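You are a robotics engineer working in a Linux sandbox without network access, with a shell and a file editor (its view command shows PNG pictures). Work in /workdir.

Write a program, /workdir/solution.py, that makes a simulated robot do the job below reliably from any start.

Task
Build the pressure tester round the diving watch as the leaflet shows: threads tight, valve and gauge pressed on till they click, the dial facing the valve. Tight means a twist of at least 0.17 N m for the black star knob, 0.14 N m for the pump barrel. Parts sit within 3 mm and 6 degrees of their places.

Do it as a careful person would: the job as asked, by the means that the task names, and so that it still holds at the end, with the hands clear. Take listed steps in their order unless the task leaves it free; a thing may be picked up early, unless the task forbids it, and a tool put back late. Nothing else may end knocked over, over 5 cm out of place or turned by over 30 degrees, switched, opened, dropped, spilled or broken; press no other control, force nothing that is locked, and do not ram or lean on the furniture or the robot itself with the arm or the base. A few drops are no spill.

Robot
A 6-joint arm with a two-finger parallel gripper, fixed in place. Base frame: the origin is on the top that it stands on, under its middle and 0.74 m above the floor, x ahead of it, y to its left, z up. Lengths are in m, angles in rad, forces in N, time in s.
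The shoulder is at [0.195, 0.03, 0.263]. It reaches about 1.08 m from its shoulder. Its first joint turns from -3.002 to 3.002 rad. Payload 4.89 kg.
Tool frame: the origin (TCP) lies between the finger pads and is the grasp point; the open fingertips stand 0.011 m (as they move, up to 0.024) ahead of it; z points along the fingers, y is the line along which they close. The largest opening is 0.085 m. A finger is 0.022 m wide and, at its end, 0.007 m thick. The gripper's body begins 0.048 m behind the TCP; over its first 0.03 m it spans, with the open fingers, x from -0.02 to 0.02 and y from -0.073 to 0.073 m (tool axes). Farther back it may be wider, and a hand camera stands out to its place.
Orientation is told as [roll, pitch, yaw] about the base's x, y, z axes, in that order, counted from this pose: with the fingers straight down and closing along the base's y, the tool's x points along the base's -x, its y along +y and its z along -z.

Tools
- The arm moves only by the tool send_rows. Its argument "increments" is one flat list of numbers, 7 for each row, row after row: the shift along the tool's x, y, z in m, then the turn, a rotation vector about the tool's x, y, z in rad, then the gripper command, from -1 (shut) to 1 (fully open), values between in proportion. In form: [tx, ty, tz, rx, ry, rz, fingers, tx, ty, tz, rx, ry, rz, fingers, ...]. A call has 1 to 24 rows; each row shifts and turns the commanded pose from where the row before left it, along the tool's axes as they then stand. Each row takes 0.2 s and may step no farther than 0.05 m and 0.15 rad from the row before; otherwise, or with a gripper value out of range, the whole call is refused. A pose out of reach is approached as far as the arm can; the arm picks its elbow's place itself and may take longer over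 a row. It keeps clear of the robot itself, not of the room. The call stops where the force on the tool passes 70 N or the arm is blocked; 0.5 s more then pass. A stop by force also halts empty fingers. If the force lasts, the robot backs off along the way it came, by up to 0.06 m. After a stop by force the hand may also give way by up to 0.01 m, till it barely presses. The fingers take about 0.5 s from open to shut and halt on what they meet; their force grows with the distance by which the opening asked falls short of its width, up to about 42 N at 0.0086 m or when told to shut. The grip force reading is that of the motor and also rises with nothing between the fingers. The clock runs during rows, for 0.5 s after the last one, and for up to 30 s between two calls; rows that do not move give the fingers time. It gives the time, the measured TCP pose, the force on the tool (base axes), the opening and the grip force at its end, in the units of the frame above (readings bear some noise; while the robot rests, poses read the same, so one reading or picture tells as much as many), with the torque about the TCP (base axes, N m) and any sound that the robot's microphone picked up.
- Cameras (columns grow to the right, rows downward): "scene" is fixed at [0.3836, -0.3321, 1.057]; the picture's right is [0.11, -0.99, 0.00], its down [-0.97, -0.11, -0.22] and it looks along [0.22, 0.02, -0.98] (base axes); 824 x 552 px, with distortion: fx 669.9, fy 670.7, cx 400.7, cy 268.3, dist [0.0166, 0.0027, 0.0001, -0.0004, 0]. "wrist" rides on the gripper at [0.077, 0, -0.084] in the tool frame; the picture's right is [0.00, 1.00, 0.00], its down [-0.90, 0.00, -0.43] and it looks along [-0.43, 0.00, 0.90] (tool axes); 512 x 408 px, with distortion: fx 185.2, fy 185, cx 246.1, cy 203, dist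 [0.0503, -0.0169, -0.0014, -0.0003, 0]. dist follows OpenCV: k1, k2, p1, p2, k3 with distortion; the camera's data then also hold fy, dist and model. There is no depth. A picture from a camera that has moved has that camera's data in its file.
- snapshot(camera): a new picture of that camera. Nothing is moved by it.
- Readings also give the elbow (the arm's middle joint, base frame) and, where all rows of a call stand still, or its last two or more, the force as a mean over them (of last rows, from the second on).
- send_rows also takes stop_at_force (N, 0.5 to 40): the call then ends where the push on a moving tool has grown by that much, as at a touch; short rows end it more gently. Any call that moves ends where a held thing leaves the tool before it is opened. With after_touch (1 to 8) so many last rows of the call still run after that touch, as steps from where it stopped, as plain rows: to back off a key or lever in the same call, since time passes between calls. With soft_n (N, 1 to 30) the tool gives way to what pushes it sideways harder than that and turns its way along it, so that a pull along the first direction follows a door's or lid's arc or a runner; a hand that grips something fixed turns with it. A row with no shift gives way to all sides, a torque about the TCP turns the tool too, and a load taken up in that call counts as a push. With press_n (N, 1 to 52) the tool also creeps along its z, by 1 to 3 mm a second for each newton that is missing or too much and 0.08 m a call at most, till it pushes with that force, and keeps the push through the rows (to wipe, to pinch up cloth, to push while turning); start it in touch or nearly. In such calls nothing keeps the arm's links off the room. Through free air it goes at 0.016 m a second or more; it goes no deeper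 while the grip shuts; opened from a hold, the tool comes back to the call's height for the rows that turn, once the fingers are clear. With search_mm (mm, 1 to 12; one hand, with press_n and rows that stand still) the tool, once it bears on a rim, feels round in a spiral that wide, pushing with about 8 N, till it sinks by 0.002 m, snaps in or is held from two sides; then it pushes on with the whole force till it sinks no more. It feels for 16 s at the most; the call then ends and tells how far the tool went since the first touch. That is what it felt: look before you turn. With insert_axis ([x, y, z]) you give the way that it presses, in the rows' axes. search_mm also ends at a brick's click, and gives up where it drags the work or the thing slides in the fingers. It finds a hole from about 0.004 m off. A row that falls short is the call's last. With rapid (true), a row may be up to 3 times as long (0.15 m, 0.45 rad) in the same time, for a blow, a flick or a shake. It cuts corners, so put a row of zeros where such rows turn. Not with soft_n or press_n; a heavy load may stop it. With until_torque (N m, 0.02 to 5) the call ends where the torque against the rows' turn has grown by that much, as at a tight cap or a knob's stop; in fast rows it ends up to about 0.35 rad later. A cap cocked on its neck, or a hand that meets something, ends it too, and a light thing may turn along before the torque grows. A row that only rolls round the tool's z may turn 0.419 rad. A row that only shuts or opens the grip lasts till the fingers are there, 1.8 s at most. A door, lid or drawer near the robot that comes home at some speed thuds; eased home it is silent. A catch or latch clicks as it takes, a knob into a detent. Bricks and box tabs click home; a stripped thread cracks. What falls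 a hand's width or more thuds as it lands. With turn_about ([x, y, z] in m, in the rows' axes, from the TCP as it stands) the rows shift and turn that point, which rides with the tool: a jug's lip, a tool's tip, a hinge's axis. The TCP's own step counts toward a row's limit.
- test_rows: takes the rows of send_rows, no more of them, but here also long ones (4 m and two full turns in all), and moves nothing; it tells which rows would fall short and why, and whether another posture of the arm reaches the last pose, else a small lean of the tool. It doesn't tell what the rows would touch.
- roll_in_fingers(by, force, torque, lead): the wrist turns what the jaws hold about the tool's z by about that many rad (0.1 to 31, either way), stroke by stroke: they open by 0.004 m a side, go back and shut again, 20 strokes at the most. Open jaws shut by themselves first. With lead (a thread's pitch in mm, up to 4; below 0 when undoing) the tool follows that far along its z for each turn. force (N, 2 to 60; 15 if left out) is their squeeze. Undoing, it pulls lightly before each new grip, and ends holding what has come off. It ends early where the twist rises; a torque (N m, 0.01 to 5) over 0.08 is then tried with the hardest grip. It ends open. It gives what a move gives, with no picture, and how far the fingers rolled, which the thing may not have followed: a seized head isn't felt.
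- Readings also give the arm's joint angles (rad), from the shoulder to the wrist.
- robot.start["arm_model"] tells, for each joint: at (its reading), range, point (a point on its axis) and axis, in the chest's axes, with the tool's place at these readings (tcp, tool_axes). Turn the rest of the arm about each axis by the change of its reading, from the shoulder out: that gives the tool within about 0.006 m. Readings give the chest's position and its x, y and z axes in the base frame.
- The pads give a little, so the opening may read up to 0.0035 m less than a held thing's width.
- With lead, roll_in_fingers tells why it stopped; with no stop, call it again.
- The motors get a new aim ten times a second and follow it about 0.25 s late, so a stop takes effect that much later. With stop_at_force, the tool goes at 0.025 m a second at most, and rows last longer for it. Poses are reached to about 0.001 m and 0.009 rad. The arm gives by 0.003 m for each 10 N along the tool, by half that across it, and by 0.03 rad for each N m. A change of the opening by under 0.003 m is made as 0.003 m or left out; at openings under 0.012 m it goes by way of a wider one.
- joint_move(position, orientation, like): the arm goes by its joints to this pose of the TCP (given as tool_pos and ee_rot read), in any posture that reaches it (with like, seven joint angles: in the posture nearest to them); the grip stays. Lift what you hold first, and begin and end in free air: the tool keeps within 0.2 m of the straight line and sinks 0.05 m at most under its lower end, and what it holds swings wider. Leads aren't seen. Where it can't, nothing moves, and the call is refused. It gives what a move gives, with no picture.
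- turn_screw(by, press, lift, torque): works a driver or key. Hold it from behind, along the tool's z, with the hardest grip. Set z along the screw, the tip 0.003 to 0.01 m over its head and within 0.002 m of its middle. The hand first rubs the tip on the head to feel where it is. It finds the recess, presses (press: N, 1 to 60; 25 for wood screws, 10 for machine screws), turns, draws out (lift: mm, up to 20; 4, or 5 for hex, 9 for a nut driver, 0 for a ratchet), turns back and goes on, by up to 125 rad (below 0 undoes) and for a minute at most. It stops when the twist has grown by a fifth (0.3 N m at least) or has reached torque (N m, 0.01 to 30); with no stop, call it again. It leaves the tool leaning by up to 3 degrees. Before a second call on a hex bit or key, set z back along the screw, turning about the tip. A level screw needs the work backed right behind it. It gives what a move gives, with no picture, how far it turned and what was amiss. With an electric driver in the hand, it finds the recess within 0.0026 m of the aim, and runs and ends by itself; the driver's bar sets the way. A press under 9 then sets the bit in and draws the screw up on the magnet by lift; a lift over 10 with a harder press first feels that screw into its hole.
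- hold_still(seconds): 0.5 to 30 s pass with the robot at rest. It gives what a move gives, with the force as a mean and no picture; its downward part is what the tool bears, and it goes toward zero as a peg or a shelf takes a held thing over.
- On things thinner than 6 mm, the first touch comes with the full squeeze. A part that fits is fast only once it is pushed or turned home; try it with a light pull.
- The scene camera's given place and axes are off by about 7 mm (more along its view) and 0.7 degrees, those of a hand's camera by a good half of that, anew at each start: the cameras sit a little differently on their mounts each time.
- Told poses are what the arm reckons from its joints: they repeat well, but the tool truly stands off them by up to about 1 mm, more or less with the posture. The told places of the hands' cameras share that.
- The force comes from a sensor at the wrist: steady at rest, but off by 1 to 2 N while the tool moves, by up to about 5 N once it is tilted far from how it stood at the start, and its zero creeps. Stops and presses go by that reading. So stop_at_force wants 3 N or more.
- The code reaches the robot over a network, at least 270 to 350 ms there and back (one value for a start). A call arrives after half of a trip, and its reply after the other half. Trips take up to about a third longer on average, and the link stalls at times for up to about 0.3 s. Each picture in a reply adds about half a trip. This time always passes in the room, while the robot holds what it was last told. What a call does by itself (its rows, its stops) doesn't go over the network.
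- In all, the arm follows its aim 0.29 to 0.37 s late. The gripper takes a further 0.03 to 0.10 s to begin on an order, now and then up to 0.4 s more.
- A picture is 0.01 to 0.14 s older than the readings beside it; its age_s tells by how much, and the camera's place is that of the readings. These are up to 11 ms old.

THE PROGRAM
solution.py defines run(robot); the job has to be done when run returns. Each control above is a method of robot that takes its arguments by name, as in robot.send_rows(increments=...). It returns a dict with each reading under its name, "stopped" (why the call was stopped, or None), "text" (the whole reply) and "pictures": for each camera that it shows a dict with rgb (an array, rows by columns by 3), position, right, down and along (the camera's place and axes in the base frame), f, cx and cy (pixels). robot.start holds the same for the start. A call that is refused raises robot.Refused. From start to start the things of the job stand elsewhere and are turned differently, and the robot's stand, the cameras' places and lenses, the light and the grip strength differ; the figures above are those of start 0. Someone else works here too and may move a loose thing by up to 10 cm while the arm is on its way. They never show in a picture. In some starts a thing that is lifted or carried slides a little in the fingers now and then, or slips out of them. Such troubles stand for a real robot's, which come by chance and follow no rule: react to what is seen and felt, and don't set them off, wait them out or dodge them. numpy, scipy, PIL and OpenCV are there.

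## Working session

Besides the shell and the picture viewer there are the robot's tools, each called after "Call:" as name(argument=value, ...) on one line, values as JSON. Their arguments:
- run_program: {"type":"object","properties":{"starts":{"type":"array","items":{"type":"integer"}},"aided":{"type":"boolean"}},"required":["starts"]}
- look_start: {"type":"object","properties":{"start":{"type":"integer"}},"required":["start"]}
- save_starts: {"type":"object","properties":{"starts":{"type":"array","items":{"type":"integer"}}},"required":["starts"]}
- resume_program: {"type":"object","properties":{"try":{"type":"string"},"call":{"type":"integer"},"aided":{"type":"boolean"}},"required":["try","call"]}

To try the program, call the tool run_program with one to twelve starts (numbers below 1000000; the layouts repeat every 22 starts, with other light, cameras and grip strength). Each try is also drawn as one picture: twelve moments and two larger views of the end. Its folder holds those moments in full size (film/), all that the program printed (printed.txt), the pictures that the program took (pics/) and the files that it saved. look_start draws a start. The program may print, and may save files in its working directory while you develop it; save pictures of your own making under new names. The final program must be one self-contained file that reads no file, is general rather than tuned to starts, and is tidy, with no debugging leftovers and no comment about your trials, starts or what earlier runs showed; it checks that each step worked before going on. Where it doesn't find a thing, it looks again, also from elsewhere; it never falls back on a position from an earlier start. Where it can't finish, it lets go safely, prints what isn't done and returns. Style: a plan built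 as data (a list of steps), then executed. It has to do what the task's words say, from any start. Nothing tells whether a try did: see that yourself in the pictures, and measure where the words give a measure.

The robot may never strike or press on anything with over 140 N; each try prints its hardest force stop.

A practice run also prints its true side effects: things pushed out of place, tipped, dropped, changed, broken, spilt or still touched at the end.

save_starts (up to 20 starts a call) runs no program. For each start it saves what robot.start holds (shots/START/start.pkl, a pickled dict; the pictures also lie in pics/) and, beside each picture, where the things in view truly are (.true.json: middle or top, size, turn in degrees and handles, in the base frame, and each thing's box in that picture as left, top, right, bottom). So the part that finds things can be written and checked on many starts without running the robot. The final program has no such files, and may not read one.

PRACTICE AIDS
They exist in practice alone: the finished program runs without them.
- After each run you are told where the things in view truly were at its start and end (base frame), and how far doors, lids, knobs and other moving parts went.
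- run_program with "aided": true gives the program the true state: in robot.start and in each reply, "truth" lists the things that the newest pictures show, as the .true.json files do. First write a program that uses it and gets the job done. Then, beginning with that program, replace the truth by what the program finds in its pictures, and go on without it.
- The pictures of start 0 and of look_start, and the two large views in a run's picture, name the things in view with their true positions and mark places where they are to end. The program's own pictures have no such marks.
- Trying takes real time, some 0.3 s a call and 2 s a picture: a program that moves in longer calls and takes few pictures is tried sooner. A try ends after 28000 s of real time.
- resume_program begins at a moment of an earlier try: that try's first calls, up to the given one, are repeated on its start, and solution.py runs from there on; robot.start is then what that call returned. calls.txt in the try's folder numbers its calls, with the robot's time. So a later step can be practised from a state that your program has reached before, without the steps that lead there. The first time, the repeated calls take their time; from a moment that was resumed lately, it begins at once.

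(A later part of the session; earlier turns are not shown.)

```bash
cd /workdir; mkdir -p src
cat > build.py <<'EOF'
import glob,sys
src='\n\n'.join(open(f).read().rstrip('\n')+'\n' for f in sorted(glob.glob('/workdir/src/*.py')))
open('/workdir/lib.py','w').write(src)
open('/workdir/solution.py','w').write(src+''.join('\n\n'+open(f).read() for f in sys.argv[1:]))
EOF
cat > src/00_head.py <<'EOF'
"""Builds the pressure tester round the diving watch, in the leaflet's order.

Every thing is modelled as a union of tubes and boxes. The same models serve to find the things in
the pictures, to choose grips and to keep the hand clear. Lengths are in m, but the tables of shapes
are in mm. Poses are 4 x 4 matrices in the robot's base frame.
"""
import heapq
import itertools
from dataclasses import dataclass, field
from functools import lru_cache

import cv2
import numpy as np
from scipy import ndimage
from scipy.spatial.transform import Rotation

MM = 0.001
DEG = np.pi / 180
X, Y, Z = np.eye(3)


class Trouble(Exception):
    """Something did not go as planned; the step may be tried again."""


# ---------------------------------------------------------------- poses

def frame(rotation=np.eye(3), position=(0, 0, 0)):
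    rotation, position = np.asarray(rotation, float), np.asarray(position, float)
    pose = np.zeros(np.broadcast_shapes(rotation.shape[:-2], position.shape[:-1]) + (4, 4))
    pose[..., :3, :3], pose[..., :3, 3], pose[..., 3, 3] = rotation, position, 1
    return pose


def shift(position):
    return frame(position=position)


def turn(axis, angle):
    vector = np.asarray(angle, float)[..., None] * np.asarray(axis, float)
    return frame(Rotation.from_rotvec(vector.reshape(-1, 3)).as_matrix().reshape(vector.shape + (3,)))


def inverse(pose):
    rotation = np.swapaxes(pose[..., :3, :3], -1, -2)
    return frame(rotation, -(rotation @ pose[..., :3, 3:])[..., 0])


def apply(pose, points):
    return points @ np.swapaxes(pose[..., :3, :3], -1, -2) + pose[..., None, :3, 3]


def spot(pose, point):
    return pose[..., :3, :3] @ np.asarray(point, float) + pose[..., :3, 3]


def to_step(pose):
    """A pose as six numbers: its shift and its rotation vector."""
    return np.concatenate([pose[..., :3, 3], Rotation.from_matrix(pose[..., :3, :3]).as_rotvec()], -1)


def from_step(step):
    return frame(Rotation.from_rotvec(step[..., 3:]).as_matrix(), step[..., :3])


def norm(vectors):
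    return np.linalg.norm(vectors, axis=-1)


def unit(vectors):
    return vectors / np.maximum(norm(vectors), 1e-12)[..., None]


def angle_between(a, b):
    return np.arccos(np.clip((unit(a) * unit(b)).sum(-1), -1, 1))


def swing(a, b):
    """The least turn that takes direction a to direction b."""
    axis = np.cross(a, b)
    return turn(unit(axis) if norm(axis) > 1e-9 else X, angle_between(a, b))


def heading(pose):
    return np.arctan2(pose[1, 0], pose[0, 0])


def wrap(angle, period=2 * np.pi):
    return (angle + period / 2) % period - period / 2


def round_about(count):
    return np.arange(count) * 2 * np.pi / count


def along(start, end, count):
    """Poses on the straight way from start to end, both included."""
    share = np.linspace(0, 1, count)[:, None]
    turned = Rotation.from_rotvec(share * to_step(inverse(start) @ end)[3:]).as_matrix()
    return frame(start[:3, :3] @ turned, start[:3, 3] + share * (end[:3, 3] - start[:3, 3]))
EOF
cat > src/10_solid.py <<'EOF'
# ---------------------------------------------------------------- solids

NOTHING = -1
MAT, WOOD, BLUE, BLACK, METAL, BRASS, RED, ORANGE, GLASS, DIAL, STEEL, WHITE = range(12)


class Solid:
    """A union of boxes (half sizes) and tubes (outer radius, inner radius, half height)."""

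    def __init__(self, poses=np.zeros((0, 4, 4)), sizes=np.zeros((0, 3)), boxes=(), colours=()):
        self.poses, self.sizes = np.asarray(poses, float), np.asarray(sizes, float)
        self.boxes, self.colours = np.asarray(boxes, bool), np.asarray(colours, int)
        self.cache = {}

    def __len__(self):
        return len(self.boxes)

    def __add__(self, other):
        return union([self, other])

    def __getitem__(self, which):
        return Solid(self.poses[which], self.sizes[which], self.boxes[which], self.colours[which])

    def at(self, pose):
        return Solid(pose @ self.poses, self.sizes, self.boxes, self.colours)

    def bounds(self):
        """The lower and upper corners of an upright box round each piece."""
        axes = np.abs(self.poses[:, :3, :3])
        of_box = (axes @ self.sizes[..., None])[..., 0]
        of_tube = axes[..., 2] * self.sizes[:, 2:] + np.sqrt(np.abs(1 - axes[..., 2] ** 2)) * self.sizes[:, :1]
        half = np.where(self.boxes[:, None], of_box, of_tube)
        return self.poses[:, :3, 3] - half, self.poses[:, :3, 3] + half

    def within(self, low, high):
        lows, highs = self.bounds()
        return self[np.all((lows < high) & (highs > low), 1)]

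    def distance(self, points, cap):
        """The distance of each point from the solid, negative inside it and no more than cap."""
        flat = points.reshape(-1, 3)
        result = np.full(len(flat), float(cap))
        if not len(flat):
            return result.reshape(points.shape[:-1])
        x, y, z = np.ascontiguousarray(flat.T)
        near = self.within(np.array([x.min(), y.min(), z.min()]) - cap, np.array([x.max(), y.max(), z.max()]) + cap)
        lows, highs = near.bounds()
        for pose, size, is_box, low, high in zip(near.poses, near.sizes, near.boxes, lows - cap, highs + cap):
            index = np.flatnonzero((z < high[2]) & (x > low[0]) & (x < high[0]) & (y > low[1]) & (y < high[1]))
            local = np.abs(pose[:3, :3].T @ (flat[index] - pose[:3, 3]).T)
            if is_box:
                beyond = local - size[:, None]
            else:
                radius = np.hypot(local[0], local[1])
                across = np.maximum(radius - size[0], size[1] - radius) if size[1] else radius - size[0]
                beyond = np.stack([across, local[2] - size[2]])
            gap = np.sqrt((np.maximum(beyond, 0) ** 2).sum(0)) + np.minimum(beyond.max(0), 0)
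            result[index] = np.minimum(result[index], gap)
        return result.reshape(points.shape[:-1])

    def cast(self, origin, rays):
        """For rays from an origin: how far each goes till it meets a piece, and which piece that is."""
        origin = np.broadcast_to(origin, rays.shape).reshape(-1, 3).T.astype(np.float32)
        flat = rays.reshape(-1, 3).T.astype(np.float32)
        depth, piece = np.full(flat.shape[1], np.inf, np.float32), np.full(flat.shape[1], NOTHING)
        back = inverse(self.poses).astype(np.float32)
        with np.errstate(all="ignore"):
            for number, (pose, size, is_box) in enumerate(zip(back, self.sizes.astype(np.float32), self.boxes)):
                start, way = pose[:3, :3] @ origin + pose[:3, 3:], pose[:3, :3] @ flat
                slabs = slice(0, 3) if is_box else slice(2, 3)
                middle, half = -start[slabs] / way[slabs], np.abs(size[slabs, None] / way[slabs])
                enter, leave = (middle - half).max(0), (middle + half).min(0)
                if not is_box:
                    square = way[0] ** 2 + way[1] ** 2
                    middle = -(start[0] * way[0] + start[1] * way[1]) / square
                    miss = (start[0] * way[1] - start[1] * way[0]) ** 2 / square
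                    half = np.sqrt((size[0] ** 2 - miss) / square)
                    enter, leave = np.maximum(enter, middle - half), np.minimum(leave, middle + half)
                    if size[1]:
                        half = np.sqrt((size[1] ** 2 - miss) / square)
                        enter = np.where(np.abs(enter - middle) < half, middle + half, enter)
                hit = (enter < leave) & (enter > 0) & (enter < depth)
                depth[hit], piece[hit] = enter[hit], number
        return depth.reshape(rays.shape[:-1]), piece.reshape(rays.shape[:-1])

    def colour_of(self, piece):
        return np.append(self.colours, NOTHING)[piece]

    def edges(self, spacing):
        """Points on the pieces' sharp edges, with the edges' directions and the pieces' numbers."""
        if ("edges", spacing) not in self.cache:
            found = []
            for number, (pose, size, is_box) in enumerate(zip(self.poses, self.sizes, self.boxes)):
                lines = []
                if is_box:
                    for axis, a, b in itertools.product(range(3), (-1, 1), (-1, 1)):
                        share = spread(size[axis], spacing)
                        points = np.roll(np.stack([share, a + 0 * share, b + 0 * share], 1), axis, 1) * size
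                        lines.append((points, np.tile(np.eye(3)[axis], (len(share), 1))))
                else:
                    for radius, side in itertools.product(size[:2][size[:2] > 0], (-1, 1)):
                        angle = round_about(max(8, int(2 * np.pi * radius / spacing)))
                        out = np.stack([np.cos(angle), np.sin(angle), 0 * angle], 1)
                        lines.append((out * radius + Z * side * size[2], np.cross(Z, out)))
                found += [(apply(pose, points), way @ pose[:3, :3].T, np.full(len(way), number)) for points, way in lines]
            self.cache["edges", spacing] = [np.concatenate(column) for column in zip(*found)]
        return self.cache["edges", spacing]

    def outline(self, eye, spacing):
        """The sharp edges, and the lines along which the tubes' walls turn away from the eye."""
        found = [self.edges(spacing)]
        for number in np.flatnonzero(~self.boxes):
            pose, size = self.poses[number], self.sizes[number]
            local = pose[:3, :3].T @ (eye - pose[:3, 3])
            if np.hypot(*local[:2]) > 1.2 * size[0]:
                share = spread(size[2], spacing)[:, None]
                for side in (-1, 1):
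                    angle = np.arctan2(local[1], local[0]) + side * np.arccos(size[0] / np.hypot(*local[:2]))
                    points = size[0] * np.array([np.cos(angle), np.sin(angle), 0]) + share * size[2] * Z
                    found.append((apply(pose, points), np.tile(pose[:3, 2], (len(share), 1)), np.full(len(share), number)))
        return [np.concatenate(column) for column in zip(*found)]

    def skin(self, spacing):
        """Points all over the solid's surface, its corners among them."""
        if ("skin", spacing) not in self.cache:
            found = []
            for pose, size, is_box in zip(self.poses, self.sizes, self.boxes):
                grids = [np.linspace(-half, half, int(np.ceil(2 * half / spacing)) + 1) for half in size]
                if is_box:
                    points = np.stack(np.meshgrid(*grids), -1).reshape(-1, 3)
                    points = points[np.any(np.abs(points) > size - 1e-9, 1)]
                else:
                    radii = np.linspace(size[1], size[0], int(np.ceil((size[0] - size[1]) / spacing)) + 1)
                    rings = [(r, z) for r in radii for z in grids[2] if r == size[0] or abs(z) > size[2] - 1e-9]
                    points = np.array([(r * np.cos(a), r * np.sin(a), z) for r, z in rings
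                                       for a in round_about(max(8, int(2 * np.pi * r / spacing)) if r else 1)])
                found.append(apply(pose, points))
            points = np.concatenate(found)
            self.cache["skin", spacing] = points[self.distance(points, MM) > -0.5 * MM]
        return self.cache["skin", spacing]


def spread(half, spacing):
    count = max(1, int(round(2 * half / spacing)))
    return (np.arange(count) + 0.5) / count * 2 - 1


def union(solids):
    solids = [Solid()] + list(solids)
    return Solid(*[np.concatenate([getattr(s, name) for s in solids]) for name in ("poses", "sizes", "boxes", "colours")])


def tube(colour, radius, low, high, bore=0.0, x=0.0, y=0.0):
    return Solid([shift(np.array([x, y, (low + high) / 2]) * MM)], [np.array([radius, bore, (high - low) / 2]) * MM],
                 [False], [colour])


def block(colour, xs, ys, zs):
    spans = np.array([xs, ys, zs]) * MM
    return Solid([shift(spans.mean(1))], [np.abs(spans[:, 1] - spans[:, 0]) / 2], [True], [colour])


def bar(colour, start, end, across, width, thickness):
    """A box from start to end; its width lies along the direction across."""
    start, end = np.array(start, float), np.array(end, float)
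    way, length = unit(end - start), norm(end - start)
    pose = frame(np.stack([across, np.cross(way, across), way], 1), start * MM)
    return block(colour, (-width / 2, width / 2), (-thickness / 2, thickness / 2), (0, length)).at(pose)


def copies(solid, angles):
    return union(solid.at(turn(Z, angle)) for angle in angles)
EOF
cat > src/20_robot.py <<'EOF'
# ---------------------------------------------------------------- the robot's shape

WIDEST = 0.085
SHOULDER = np.array([0.06, 0, 0.263])
UPPER_ARM, FOREARM, SIDESTEP, WRIST, HAND = 0.425, 0.392, 0.134, 0.1, 0.242
JOINT_LOW = np.array([-2.967, -1.658, 0.035, -1.152, 0.25, -3.054])
JOINT_HIGH = np.array([2.967, 1.955, 2.862, 4.765, 2.89, 3.054])
DOWN = frame(np.diag([-1.0, 1, -1]))
ROBOT_PLATE = block(BLACK, (-130, 150), (-210, 130), (58, 102))
ROBOT_BODY = ROBOT_PLATE + tube(BLACK, 30, 0, 1500, x=-89, y=-171)
ROBOT_COLUMN = tube(BLACK, 84, 60, 310, x=60)
CAMERA_HOUSING = (bar(BLACK, (88.5, 0, -114), (77, 0, -90), Y, 38, 28)
                  + bar(BLACK, (36, 0, -126), (74, 0, -108), Y, 20, 14))


def fingertip(opening):
    """How far the fingertips stand ahead of the TCP."""
    return min(np.sqrt(0.05715 ** 2 - (opening / 2 - 0.0049) ** 2) - 0.0320, 0.0246)


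@lru_cache(None)
def gripper_shape(opening_mm):
    half, tip = opening_mm / 2, fingertip(opening_mm * MM) / MM
    knee = (0, np.interp(opening_mm, (0, 60, 85), (57, 66, 67.5)), np.interp(opening_mm, (0, 60, 85), (-64, -82, -89)))
    ankle = (0, half + 26, tip - 50)
    finger = union([block(BLACK, (-11, 11), (half, half + 7), (tip - 37.5, tip)),
                    block(BLACK, (-8, 8), (half + 7, half + 14), (tip - 42, tip - 6)),
                    block(BLACK, (-13.5, 13.5), (half + 1, half + 34), (tip - 56, tip - 41)),
                    bar(BLACK, (0, 12.7, -80), (0, half + 7.5, tip - 43), X, 38, 14),
                    bar(BLACK, ankle, knee, X, 27, 17),
                    bar(BLACK, (0, 30, -84), np.add(knee, (0, 7, 0)), X, 25, 20)])
    return union([copies(finger, (0, np.pi)), block(BLACK, (-15, 15), (-44, 44), (-106, -68)),
                  block(BLACK, (-15, 15), (-28, 28), (-68, -49)), tube(BLACK, 38.5, -200, -106),
                  block(BLACK, (-56, -31), (-17, 17), (-123, -86))])


def gripper(opening):
    return gripper_shape(int(round(np.clip(opening, 0, WIDEST) / MM)))


@lru_cache(None)
def hand_shape_points(opening_mm, fine):
    solid = gripper_shape(opening_mm) + CAMERA_HOUSING
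    points = np.concatenate([solid[[0, 1, 6, 7]].skin(3 * MM), solid.skin(6 * MM)]) if fine else solid.skin(24 * MM)
    return points[np.unique(np.round(points / (2 * MM)), axis=0, return_index=True)[1]]


def hand_points(opening, fine=False):
    return hand_shape_points(int(round(np.clip(opening, 0, WIDEST) / MM)), fine)


def links(joints):
    """The tool's poses, and the arm's corners from the shoulder to the wrist, for rows of joint angles."""
    pan, lift, bend, pitch, yaw, roll = np.atleast_2d(joints).T[..., None]
    out = np.cos(pan) * X + np.sin(pan) * Y
    side = np.cross(Z, out)
    elbow = SHOULDER + UPPER_ARM * (np.sin(lift) * out + np.cos(lift) * Z)
    first = elbow + FOREARM * (np.sin(lift + bend) * out + np.cos(lift + bend) * Z)
    droop = lift + bend - pitch
    ahead = np.cos(droop) * out - np.sin(droop) * Z
    second = first + SIDESTEP * side
    third = second + WRIST * ahead
    z = np.cos(yaw) * side - np.sin(yaw) * np.cross(ahead, side)
    x = -ahead * np.cos(roll) - np.cross(z, ahead) * np.sin(roll)
    corners = (SHOULDER + 0.135 * side, elbow + 0.135 * side, elbow + 0.019 * side, first + 0.019 * side, first, second, third)
    return frame(np.stack([x, np.cross(z, x), z], -1), third + HAND * z), corners


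def joints_for(poses):
    """Joint angles for tool poses, in the posture that the arm starts in; NaN where there are none."""
    poses = poses.reshape(-1, 4, 4)
    x, z = poses[:, :3, 0], poses[:, :3, 2]
    wrist = poses[:, :3, 3] - HAND * z - SHOULDER
    with np.errstate(invalid="ignore"):
        pan = np.arctan2(wrist[:, 1], wrist[:, 0]) - np.arcsin(SIDESTEP / np.hypot(wrist[:, 0], wrist[:, 1]))
        out = np.cos(pan)[:, None] * X + np.sin(pan)[:, None] * Y
        yaw = np.arccos((z * np.cross(Z, out)).sum(1))
        droop = np.arctan2(-(z * out).sum(1), -z[:, 2])
        ahead = np.cos(droop)[:, None] * out - np.sin(droop)[:, None] * Z
        far, high = (wrist * out).sum(1) - WRIST * np.cos(droop), wrist[:, 2] + WRIST * np.sin(droop)
        bend = np.arccos((far ** 2 + high ** 2 - UPPER_ARM ** 2 - FOREARM ** 2) / (2 * UPPER_ARM * FOREARM))
        lift = np.arctan2(far, high) - np.arctan2(FOREARM * np.sin(bend), UPPER_ARM + FOREARM * np.cos(bend))
        pitch = wrap(lift + bend - droop - 1.8) + 1.8
        roll = np.arctan2(-(np.cross(z, ahead) * x).sum(1), -(ahead * x).sum(1))
    return np.stack([pan, lift, bend, pitch, yaw, roll], 1)


ARM_LINKS = ((0, 1, 8, 0.080), (2, 3, 12, 0.070), (4, 5, 4, 0.066), (5, 6, 3, 0.057))
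HAND_BALLS = np.array([(0, s * 68, z, 24) for s in (1, -1) for z in (-89, -65, -42)]
                      + [(0, s * 47, z, 15) for s in (1, -1) for z in (-20, 5)]
                      + [(83, 0, -102, 24), (-43, 0, -104, 26)] + [(0, 0, z, 45) for z in (-85, -130, -180, -230)]) * MM


def arm_balls(corners):
    """Balls that cover the arm's links: their middles and their radii."""
    middles = [corners[a] + (corners[b] - corners[a]) * share for a, b, count, _ in ARM_LINKS
               for share in np.linspace(0, 1, count)]
    return np.stack(middles, 1), np.concatenate([[radius] * count for _, _, count, radius in ARM_LINKS])


def off_line(points, start, end):
    line, offset = (end - start)[:, None], points - start[:, None]
    return norm(offset - np.clip((offset * line).sum(-1) / (line * line).sum(-1), 0, 1)[..., None] * line)


def arm_room(joints, world, cap=0.03):
    """The least gap that the arm keeps from the robot itself and from the world; -1 beyond its joints' ranges."""
    room = np.full(len(joints), -1.0)
    slack = np.minimum(joints - JOINT_LOW, JOINT_HIGH - joints)
    valid = np.all(slack > 0.03, 1) & (joints[:, 2] > 0.2)
    if valid.any():
        poses, corners = links(joints[valid])
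        arm, arm_radii = arm_balls(corners)
        balls = np.concatenate([arm, apply(poses, HAND_BALLS[:, :3])], 1)
        radii = np.concatenate([arm_radii, HAND_BALLS[:, 3]])
        outer, hand = slice(20, None), slice(len(arm_radii), None)
        gaps = [ROBOT_BODY.distance(balls, 0.12) - radii,
                ROBOT_COLUMN.distance(balls[:, 10:], 0.12) - radii[10:],
                off_line(balls[:, outer], corners[0], corners[1]) - 0.074 - radii[outer],
                off_line(balls[:, hand], corners[2], corners[3]) - 0.052 - radii[hand],
                world.distance(arm[:, 7:], 0.12) - arm_radii[7:] - 0.005]
        room[valid] = np.minimum(np.concatenate(gaps, 1).min(1), cap)
    return room


def room_for(points, poses, world, cap):
    """The least gap between points that ride on the tool and the world, for each of the tool's poses."""
    poses = poses.reshape(-1, 4, 4)
    batch = max(1, 150000 // len(points))
    gaps = [world.distance(apply(poses[i:i + batch], points), cap).min(1) for i in range(0, len(poses), batch)]
    return np.concatenate(gaps) if gaps else np.zeros(0)
EOF
cat > src/25_arm.py <<'EOF'
# ---------------------------------------------------------------- moving the arm

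GIVE = np.array([0.00015, 0.00015, 0.0003])
FAST, CARRY, SLOW = 0.045, 0.03, 0.008
NEUTRAL_JOINTS = np.array([[pan, lift, bend, lift + bend, np.pi / 2, 0] for pan in np.arange(-1.7, 1.7, 0.45)
                           for lift, bend in ((0.15, 1.7), (0.45, 1.35))])


class Lost(Trouble):
    """The held part has left the fingers."""


class Arm:
    """Sends motions and keeps the latest readings."""

    def __init__(self, robot):
        self.robot = robot
        self.asked = WIDEST
        self.rest_force = np.zeros(3)
        self.note(robot.start)

    def note(self, reply):
        self.reply = reply
        self.pose = frame(Rotation.from_euler("xyz", reply["ee_rot"]).as_matrix(), reply["tool_pos"]) @ DOWN
        self.joints = np.delete(reply["joint angles"], 2)
        self.opening = reply["opening"]
        self.grip_force = reply["gripper_force"]
        self.force = np.array(reply.get("mean force", reply["wrist_force"]))
        return reply

    @property
    def load(self):
        """The force on the tool, less what it read when last in free air."""
        return self.force - self.rest_force

    @property
    def aim(self):
        """The commanded pose, which lies beyond the measured one by what the arm gives under load."""
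        if norm(self.load) < 3:
            return self.pose
        return self.pose @ shift(-GIVE * (self.pose[:3, :3].T @ self.load))

    def tare(self):
        self.rest_force = self.force

    def rows(self, steps):
        fingers = np.full((len(steps), 1), np.clip(2 * self.asked / WIDEST - 1, -1, 1))
        return np.hstack([steps, fingers]).ravel().tolist()

    def send(self, steps, **options):
        """Runs rows, and says whether a force or twist stopped them."""
        for first in range(0, len(steps), 24):
            reply = self.note(self.robot.send_rows(increments=self.rows(steps[first:first + 24]), **options))
            if reply["stopped"] and "left the tool" in reply["stopped"]:
                raise Lost("the part slipped out of the fingers")
            if reply["stopped"]:
                return True
            if any(key.startswith("out of reach") for key in reply):
                raise Trouble("a pose was out of reach")
        return False

    def wait(self, rows=1, **options):
        return self.send(np.zeros((rows, 6)), **options)

    def grip(self, opening):
        self.asked = float(np.clip(opening, 0, WIDEST))
        self.wait()

    def steps_to(self, goal, pace):
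        start = self.aim
        size = max(norm(goal[:3, 3] - start[:3, 3]) / pace, norm(to_step(inverse(start) @ goal)[3:]) / min(0.14, 8 * pace))
        poses = along(start, goal, int(size) + 2)
        return to_step(inverse(poses[:-1]) @ poses[1:])

    def line(self, goal, pace=SLOW, **options):
        return self.send(self.steps_to(goal, pace), **options)

    def settle(self, goal, within=0.25 * MM):
        """Takes out what is left between the measured pose and the goal."""
        for _ in range(3):
            error = to_step(inverse(self.pose) @ goal)
            if norm(error[:3]) < within and norm(error[3:]) < 12 * within:
                return
            self.send(np.vstack([self.steps_to(goal, SLOW), np.zeros(6)]))

    def accepts(self, poses):
        """Whether the robot itself finds this way within reach."""
        poses = np.concatenate([self.pose[None], poses])
        poses = poses[np.unique(np.linspace(0, len(poses) - 1, 25).round().astype(int))]
        try:
            reply = self.robot.test_rows(increments=self.rows(to_step(inverse(poses[:-1]) @ poses[1:])))
        except self.robot.Refused:
            return False
        return "would fall short" not in reply

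    def follow(self, poses, pace):
        """Runs through closely spaced poses, easing in and out."""
        poses = np.concatenate([self.aim[None], poses])
        steps = to_step(inverse(poses[:-1]) @ poses[1:])
        length = np.concatenate([[0], np.cumsum(np.maximum(norm(steps[:, :3]) / pace, norm(steps[:, 3:]) / (3 * pace)) + 1e-6)])
        strides = np.ones(int(length[-1]) + 3)
        strides[[0, -2, -1]] = 0.5, 0.6, 0.2
        marks = np.interp(np.cumsum(strides) / strides.sum() * length[-1], length, np.arange(len(poses)))
        index = np.minimum(marks.astype(int), len(steps) - 1)
        stops = np.concatenate([poses[:1], poses[index] @ from_step(steps[index] * (marks - index)[:, None])])
        if self.send(to_step(inverse(stops[:-1]) @ stops[1:])):
            raise Trouble("the arm met something on its way")


def joint_way(start, end):
    return np.linspace(start, end, int(np.abs((end - start) * (1.6, 1.6, 1.2, 0.8, 0.8, 0.35)).max() / 0.04) + 2)


def find_way(start, goal, points, world, barred=()):
    """Joint angles along a clear way for the arm and for points that ride on the tool, or None."""
    ends = np.stack([start, goal])
    poses = links(ends)[0]
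    lifts = [shift(Z * height) @ poses for height in (0.04, 0.09, 0.15, 0.22)]
    backs = [poses @ shift(-Z * depth) for depth in (0.05, 0.12)]
    neutral = np.concatenate([NEUTRAL_JOINTS + np.eye(6)[5] * roll for roll in ends[:, 5]])
    nodes = np.concatenate([joints_for(np.concatenate(lifts + backs)), neutral])
    nodes = np.concatenate([ends, nodes[arm_room(nodes, world) > 0.008]])
    wanted, spare = 0.025, 0.008
    end_room, end_arm_room = room_for(points, poses, world, wanted), arm_room(ends, world, spare)

    def is_clear(a, b):
        way = joint_way(nodes[a], nodes[b])
        tool = links(way)[0]
        off_end = norm(tool[:, None, :3, 3] - poses[:, :3, 3])
        if np.any(arm_room(way, world) < np.minimum(spare, (end_arm_room - 0.004 + 0.05 * off_end).min(1))):
            return False
        need = np.minimum(wanted, (end_room - 0.002 + 0.1 * off_end).min(1))
        return np.all(room_for(points, tool, world, 2 * wanted) >= need)

    cost = norm((nodes[:, None] - nodes) * (1.5, 1.5, 1, 0.5, 0.5, 0.3)) + 0.15
    queue, done = [(0, 0, (0,))], set()
    while queue:
        _, spent, route = heapq.heappop(queue)
        node = route[-1]
        if node in done or route[-2:] in barred or (len(route) > 1 and not is_clear(*route[-2:])):
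            continue
        if node == 1:
            return route, np.concatenate([joint_way(nodes[a], nodes[b])[1:] for a, b in zip(route, route[1:])])
        done.add(node)
        for other in set(range(len(nodes))) - done:
            total = spent + cost[node, other]
            heapq.heappush(queue, (total + (other != 1) * cost[other, 1], total, route + (other,)))
    return None


def travel(arm, goal, world, carried=np.zeros((0, 3))):
    """Takes the tool through free air to a pose."""
    points = np.concatenate([hand_points(arm.opening), carried])
    target, barred = joints_for(goal)[0], set()
    for _ in range(4):
        way = None if np.isnan(target).any() else find_way(joints_for(arm.pose)[0], target, points, world, barred)
        if way is None:
            break
        route, joints = way
        poses = links(joints)[0]
        if arm_room(joints, Solid()).min() > 0.02 or arm.accepts(poses):
            arm.follow(poses, CARRY if len(carried) else FAST)
            arm.tare()
            return
        barred.add(route[-2:] if len(barred) % 2 == 0 else route[:2])
    raise Trouble("no clear way for the arm")
EOF
cat > exp/collect.py <<'EOF'
import pickle
def run(robot):
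    arm=Arm(robot); log=[]
    T={t['name']:t for t in robot.start['truth']}
    def snap(tag,cam='wrist'):
        r=robot.snapshot(camera=cam); log.append(dict(tag=tag,cam=cam,pic=r['pictures'][cam],pose=arm.pose,opening=arm.opening,truth=r['truth']))
    c=np.array(T['tester base']['centre'])*[1,1,0]
    a=np.arctan2(c[1],c[0])/DEG
    th=(-90 if a<-45 else -45 if a<0 else 0 if a<40 else 45)*DEG
    B=shift(c)@turn(Z,th)
    world=block(WOOD,(-2000,2000),(-2000,2000),(-50,0))+union([block(WOOD,(-600,600),(-300,300),(0,110)),block(WOOD,(-100,100),(-100,100),(0,135)),bar(WHITE,(0,240,0),(0,380,270),X,500,20),block(WHITE,(-2000,2000),(450,500),(0,1500))]).at(B)
    def view(tag,p,yaw,tilt):
        cands=np.array([B@shift(np.array(p)+[du,dv,dz])@turn(Z,yaw+np.pi/2+dy)@turn(Y,tilt)@DOWN for du in (0,0.05,0.1,0.15) for dv in (0,0.05,0.1) for dz in (0,0.05) for dy in (0,0.25,-0.25)])
        cost=np.array([du+dv+dz+abs(dy)*0.1 for du in (0,0.05,0.1,0.15) for dv in (0,0.05,0.1) for dz in (0,0.05) for dy in (0,0.25,-0.25)])
        ok=(arm_room(joints_for(cands),world)>0.012)&(room_for(hand_points(0.085),cands,world,0.03)>0.015)
        for i in np.argsort(cost):
            if ok[i]:
                try: travel(arm,cands[i],world); snap(tag); return
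                except Trouble as e: print(tag,e); return
    try:
        for yaw,tilt in ((0,0),(-90,0),(-180,0),(90,0),(45,-25),(-45,25)):
            view('base',(0,0,0.17),yaw*DEG,tilt*DEG)
        for v,us in ((-0.08,(-0.36,-0.18,0,0.18,0.36)),(0.14,(0.36,0.18,0,-0.18,-0.36))):
            for u in us: view('survey',(u,v,0.2),0,0)
        snap('end','scene')
    finally: pickle.dump(dict(log=log,start=robot.start,B=B),open('data.pkl','wb'))
EOF
python3 build.py exp/collect.py; python3 -c "
from lib import *
import time
t=time.time(); print(len(hand_points(0.085)),len(hand_points(0.085,True)),time.time()-t)
q=np.array([[-1.35211, 0.26459, 1.65126, 1.9169, 1.57045, -1.35403]]); P=links(q)[0]; print(P.round(4),joints_for(P))
world=block(WOOD,(-2000,2000),(-2000,2000),(-50,0))
t=time.time(); r=find_way(q[0],joints_for(shift([0.3,-0.2,0.05])@DOWN)[0],hand_points(0.085),world); print(r[0],len(r[1]),time.time()-t)
"
```

```text
337 3928 0.009188413619995117
[[[-1.000e+00 -1.900e-03  6.000e-04  3.168e-01]
  [-1.900e-03  1.000e+00 -9.000e-04 -5.374e-01]
  [-6.000e-04 -1.000e-03 -1.000e+00  2.987e-01]
  [ 0.000e+00  0.000e+00  0.000e+00  1.000e+00]]] [[-1.35211  0.26459  1.65126  1.9169   1.57045 -1.35403]]
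(0, 1) 32 0.003448486328125
```

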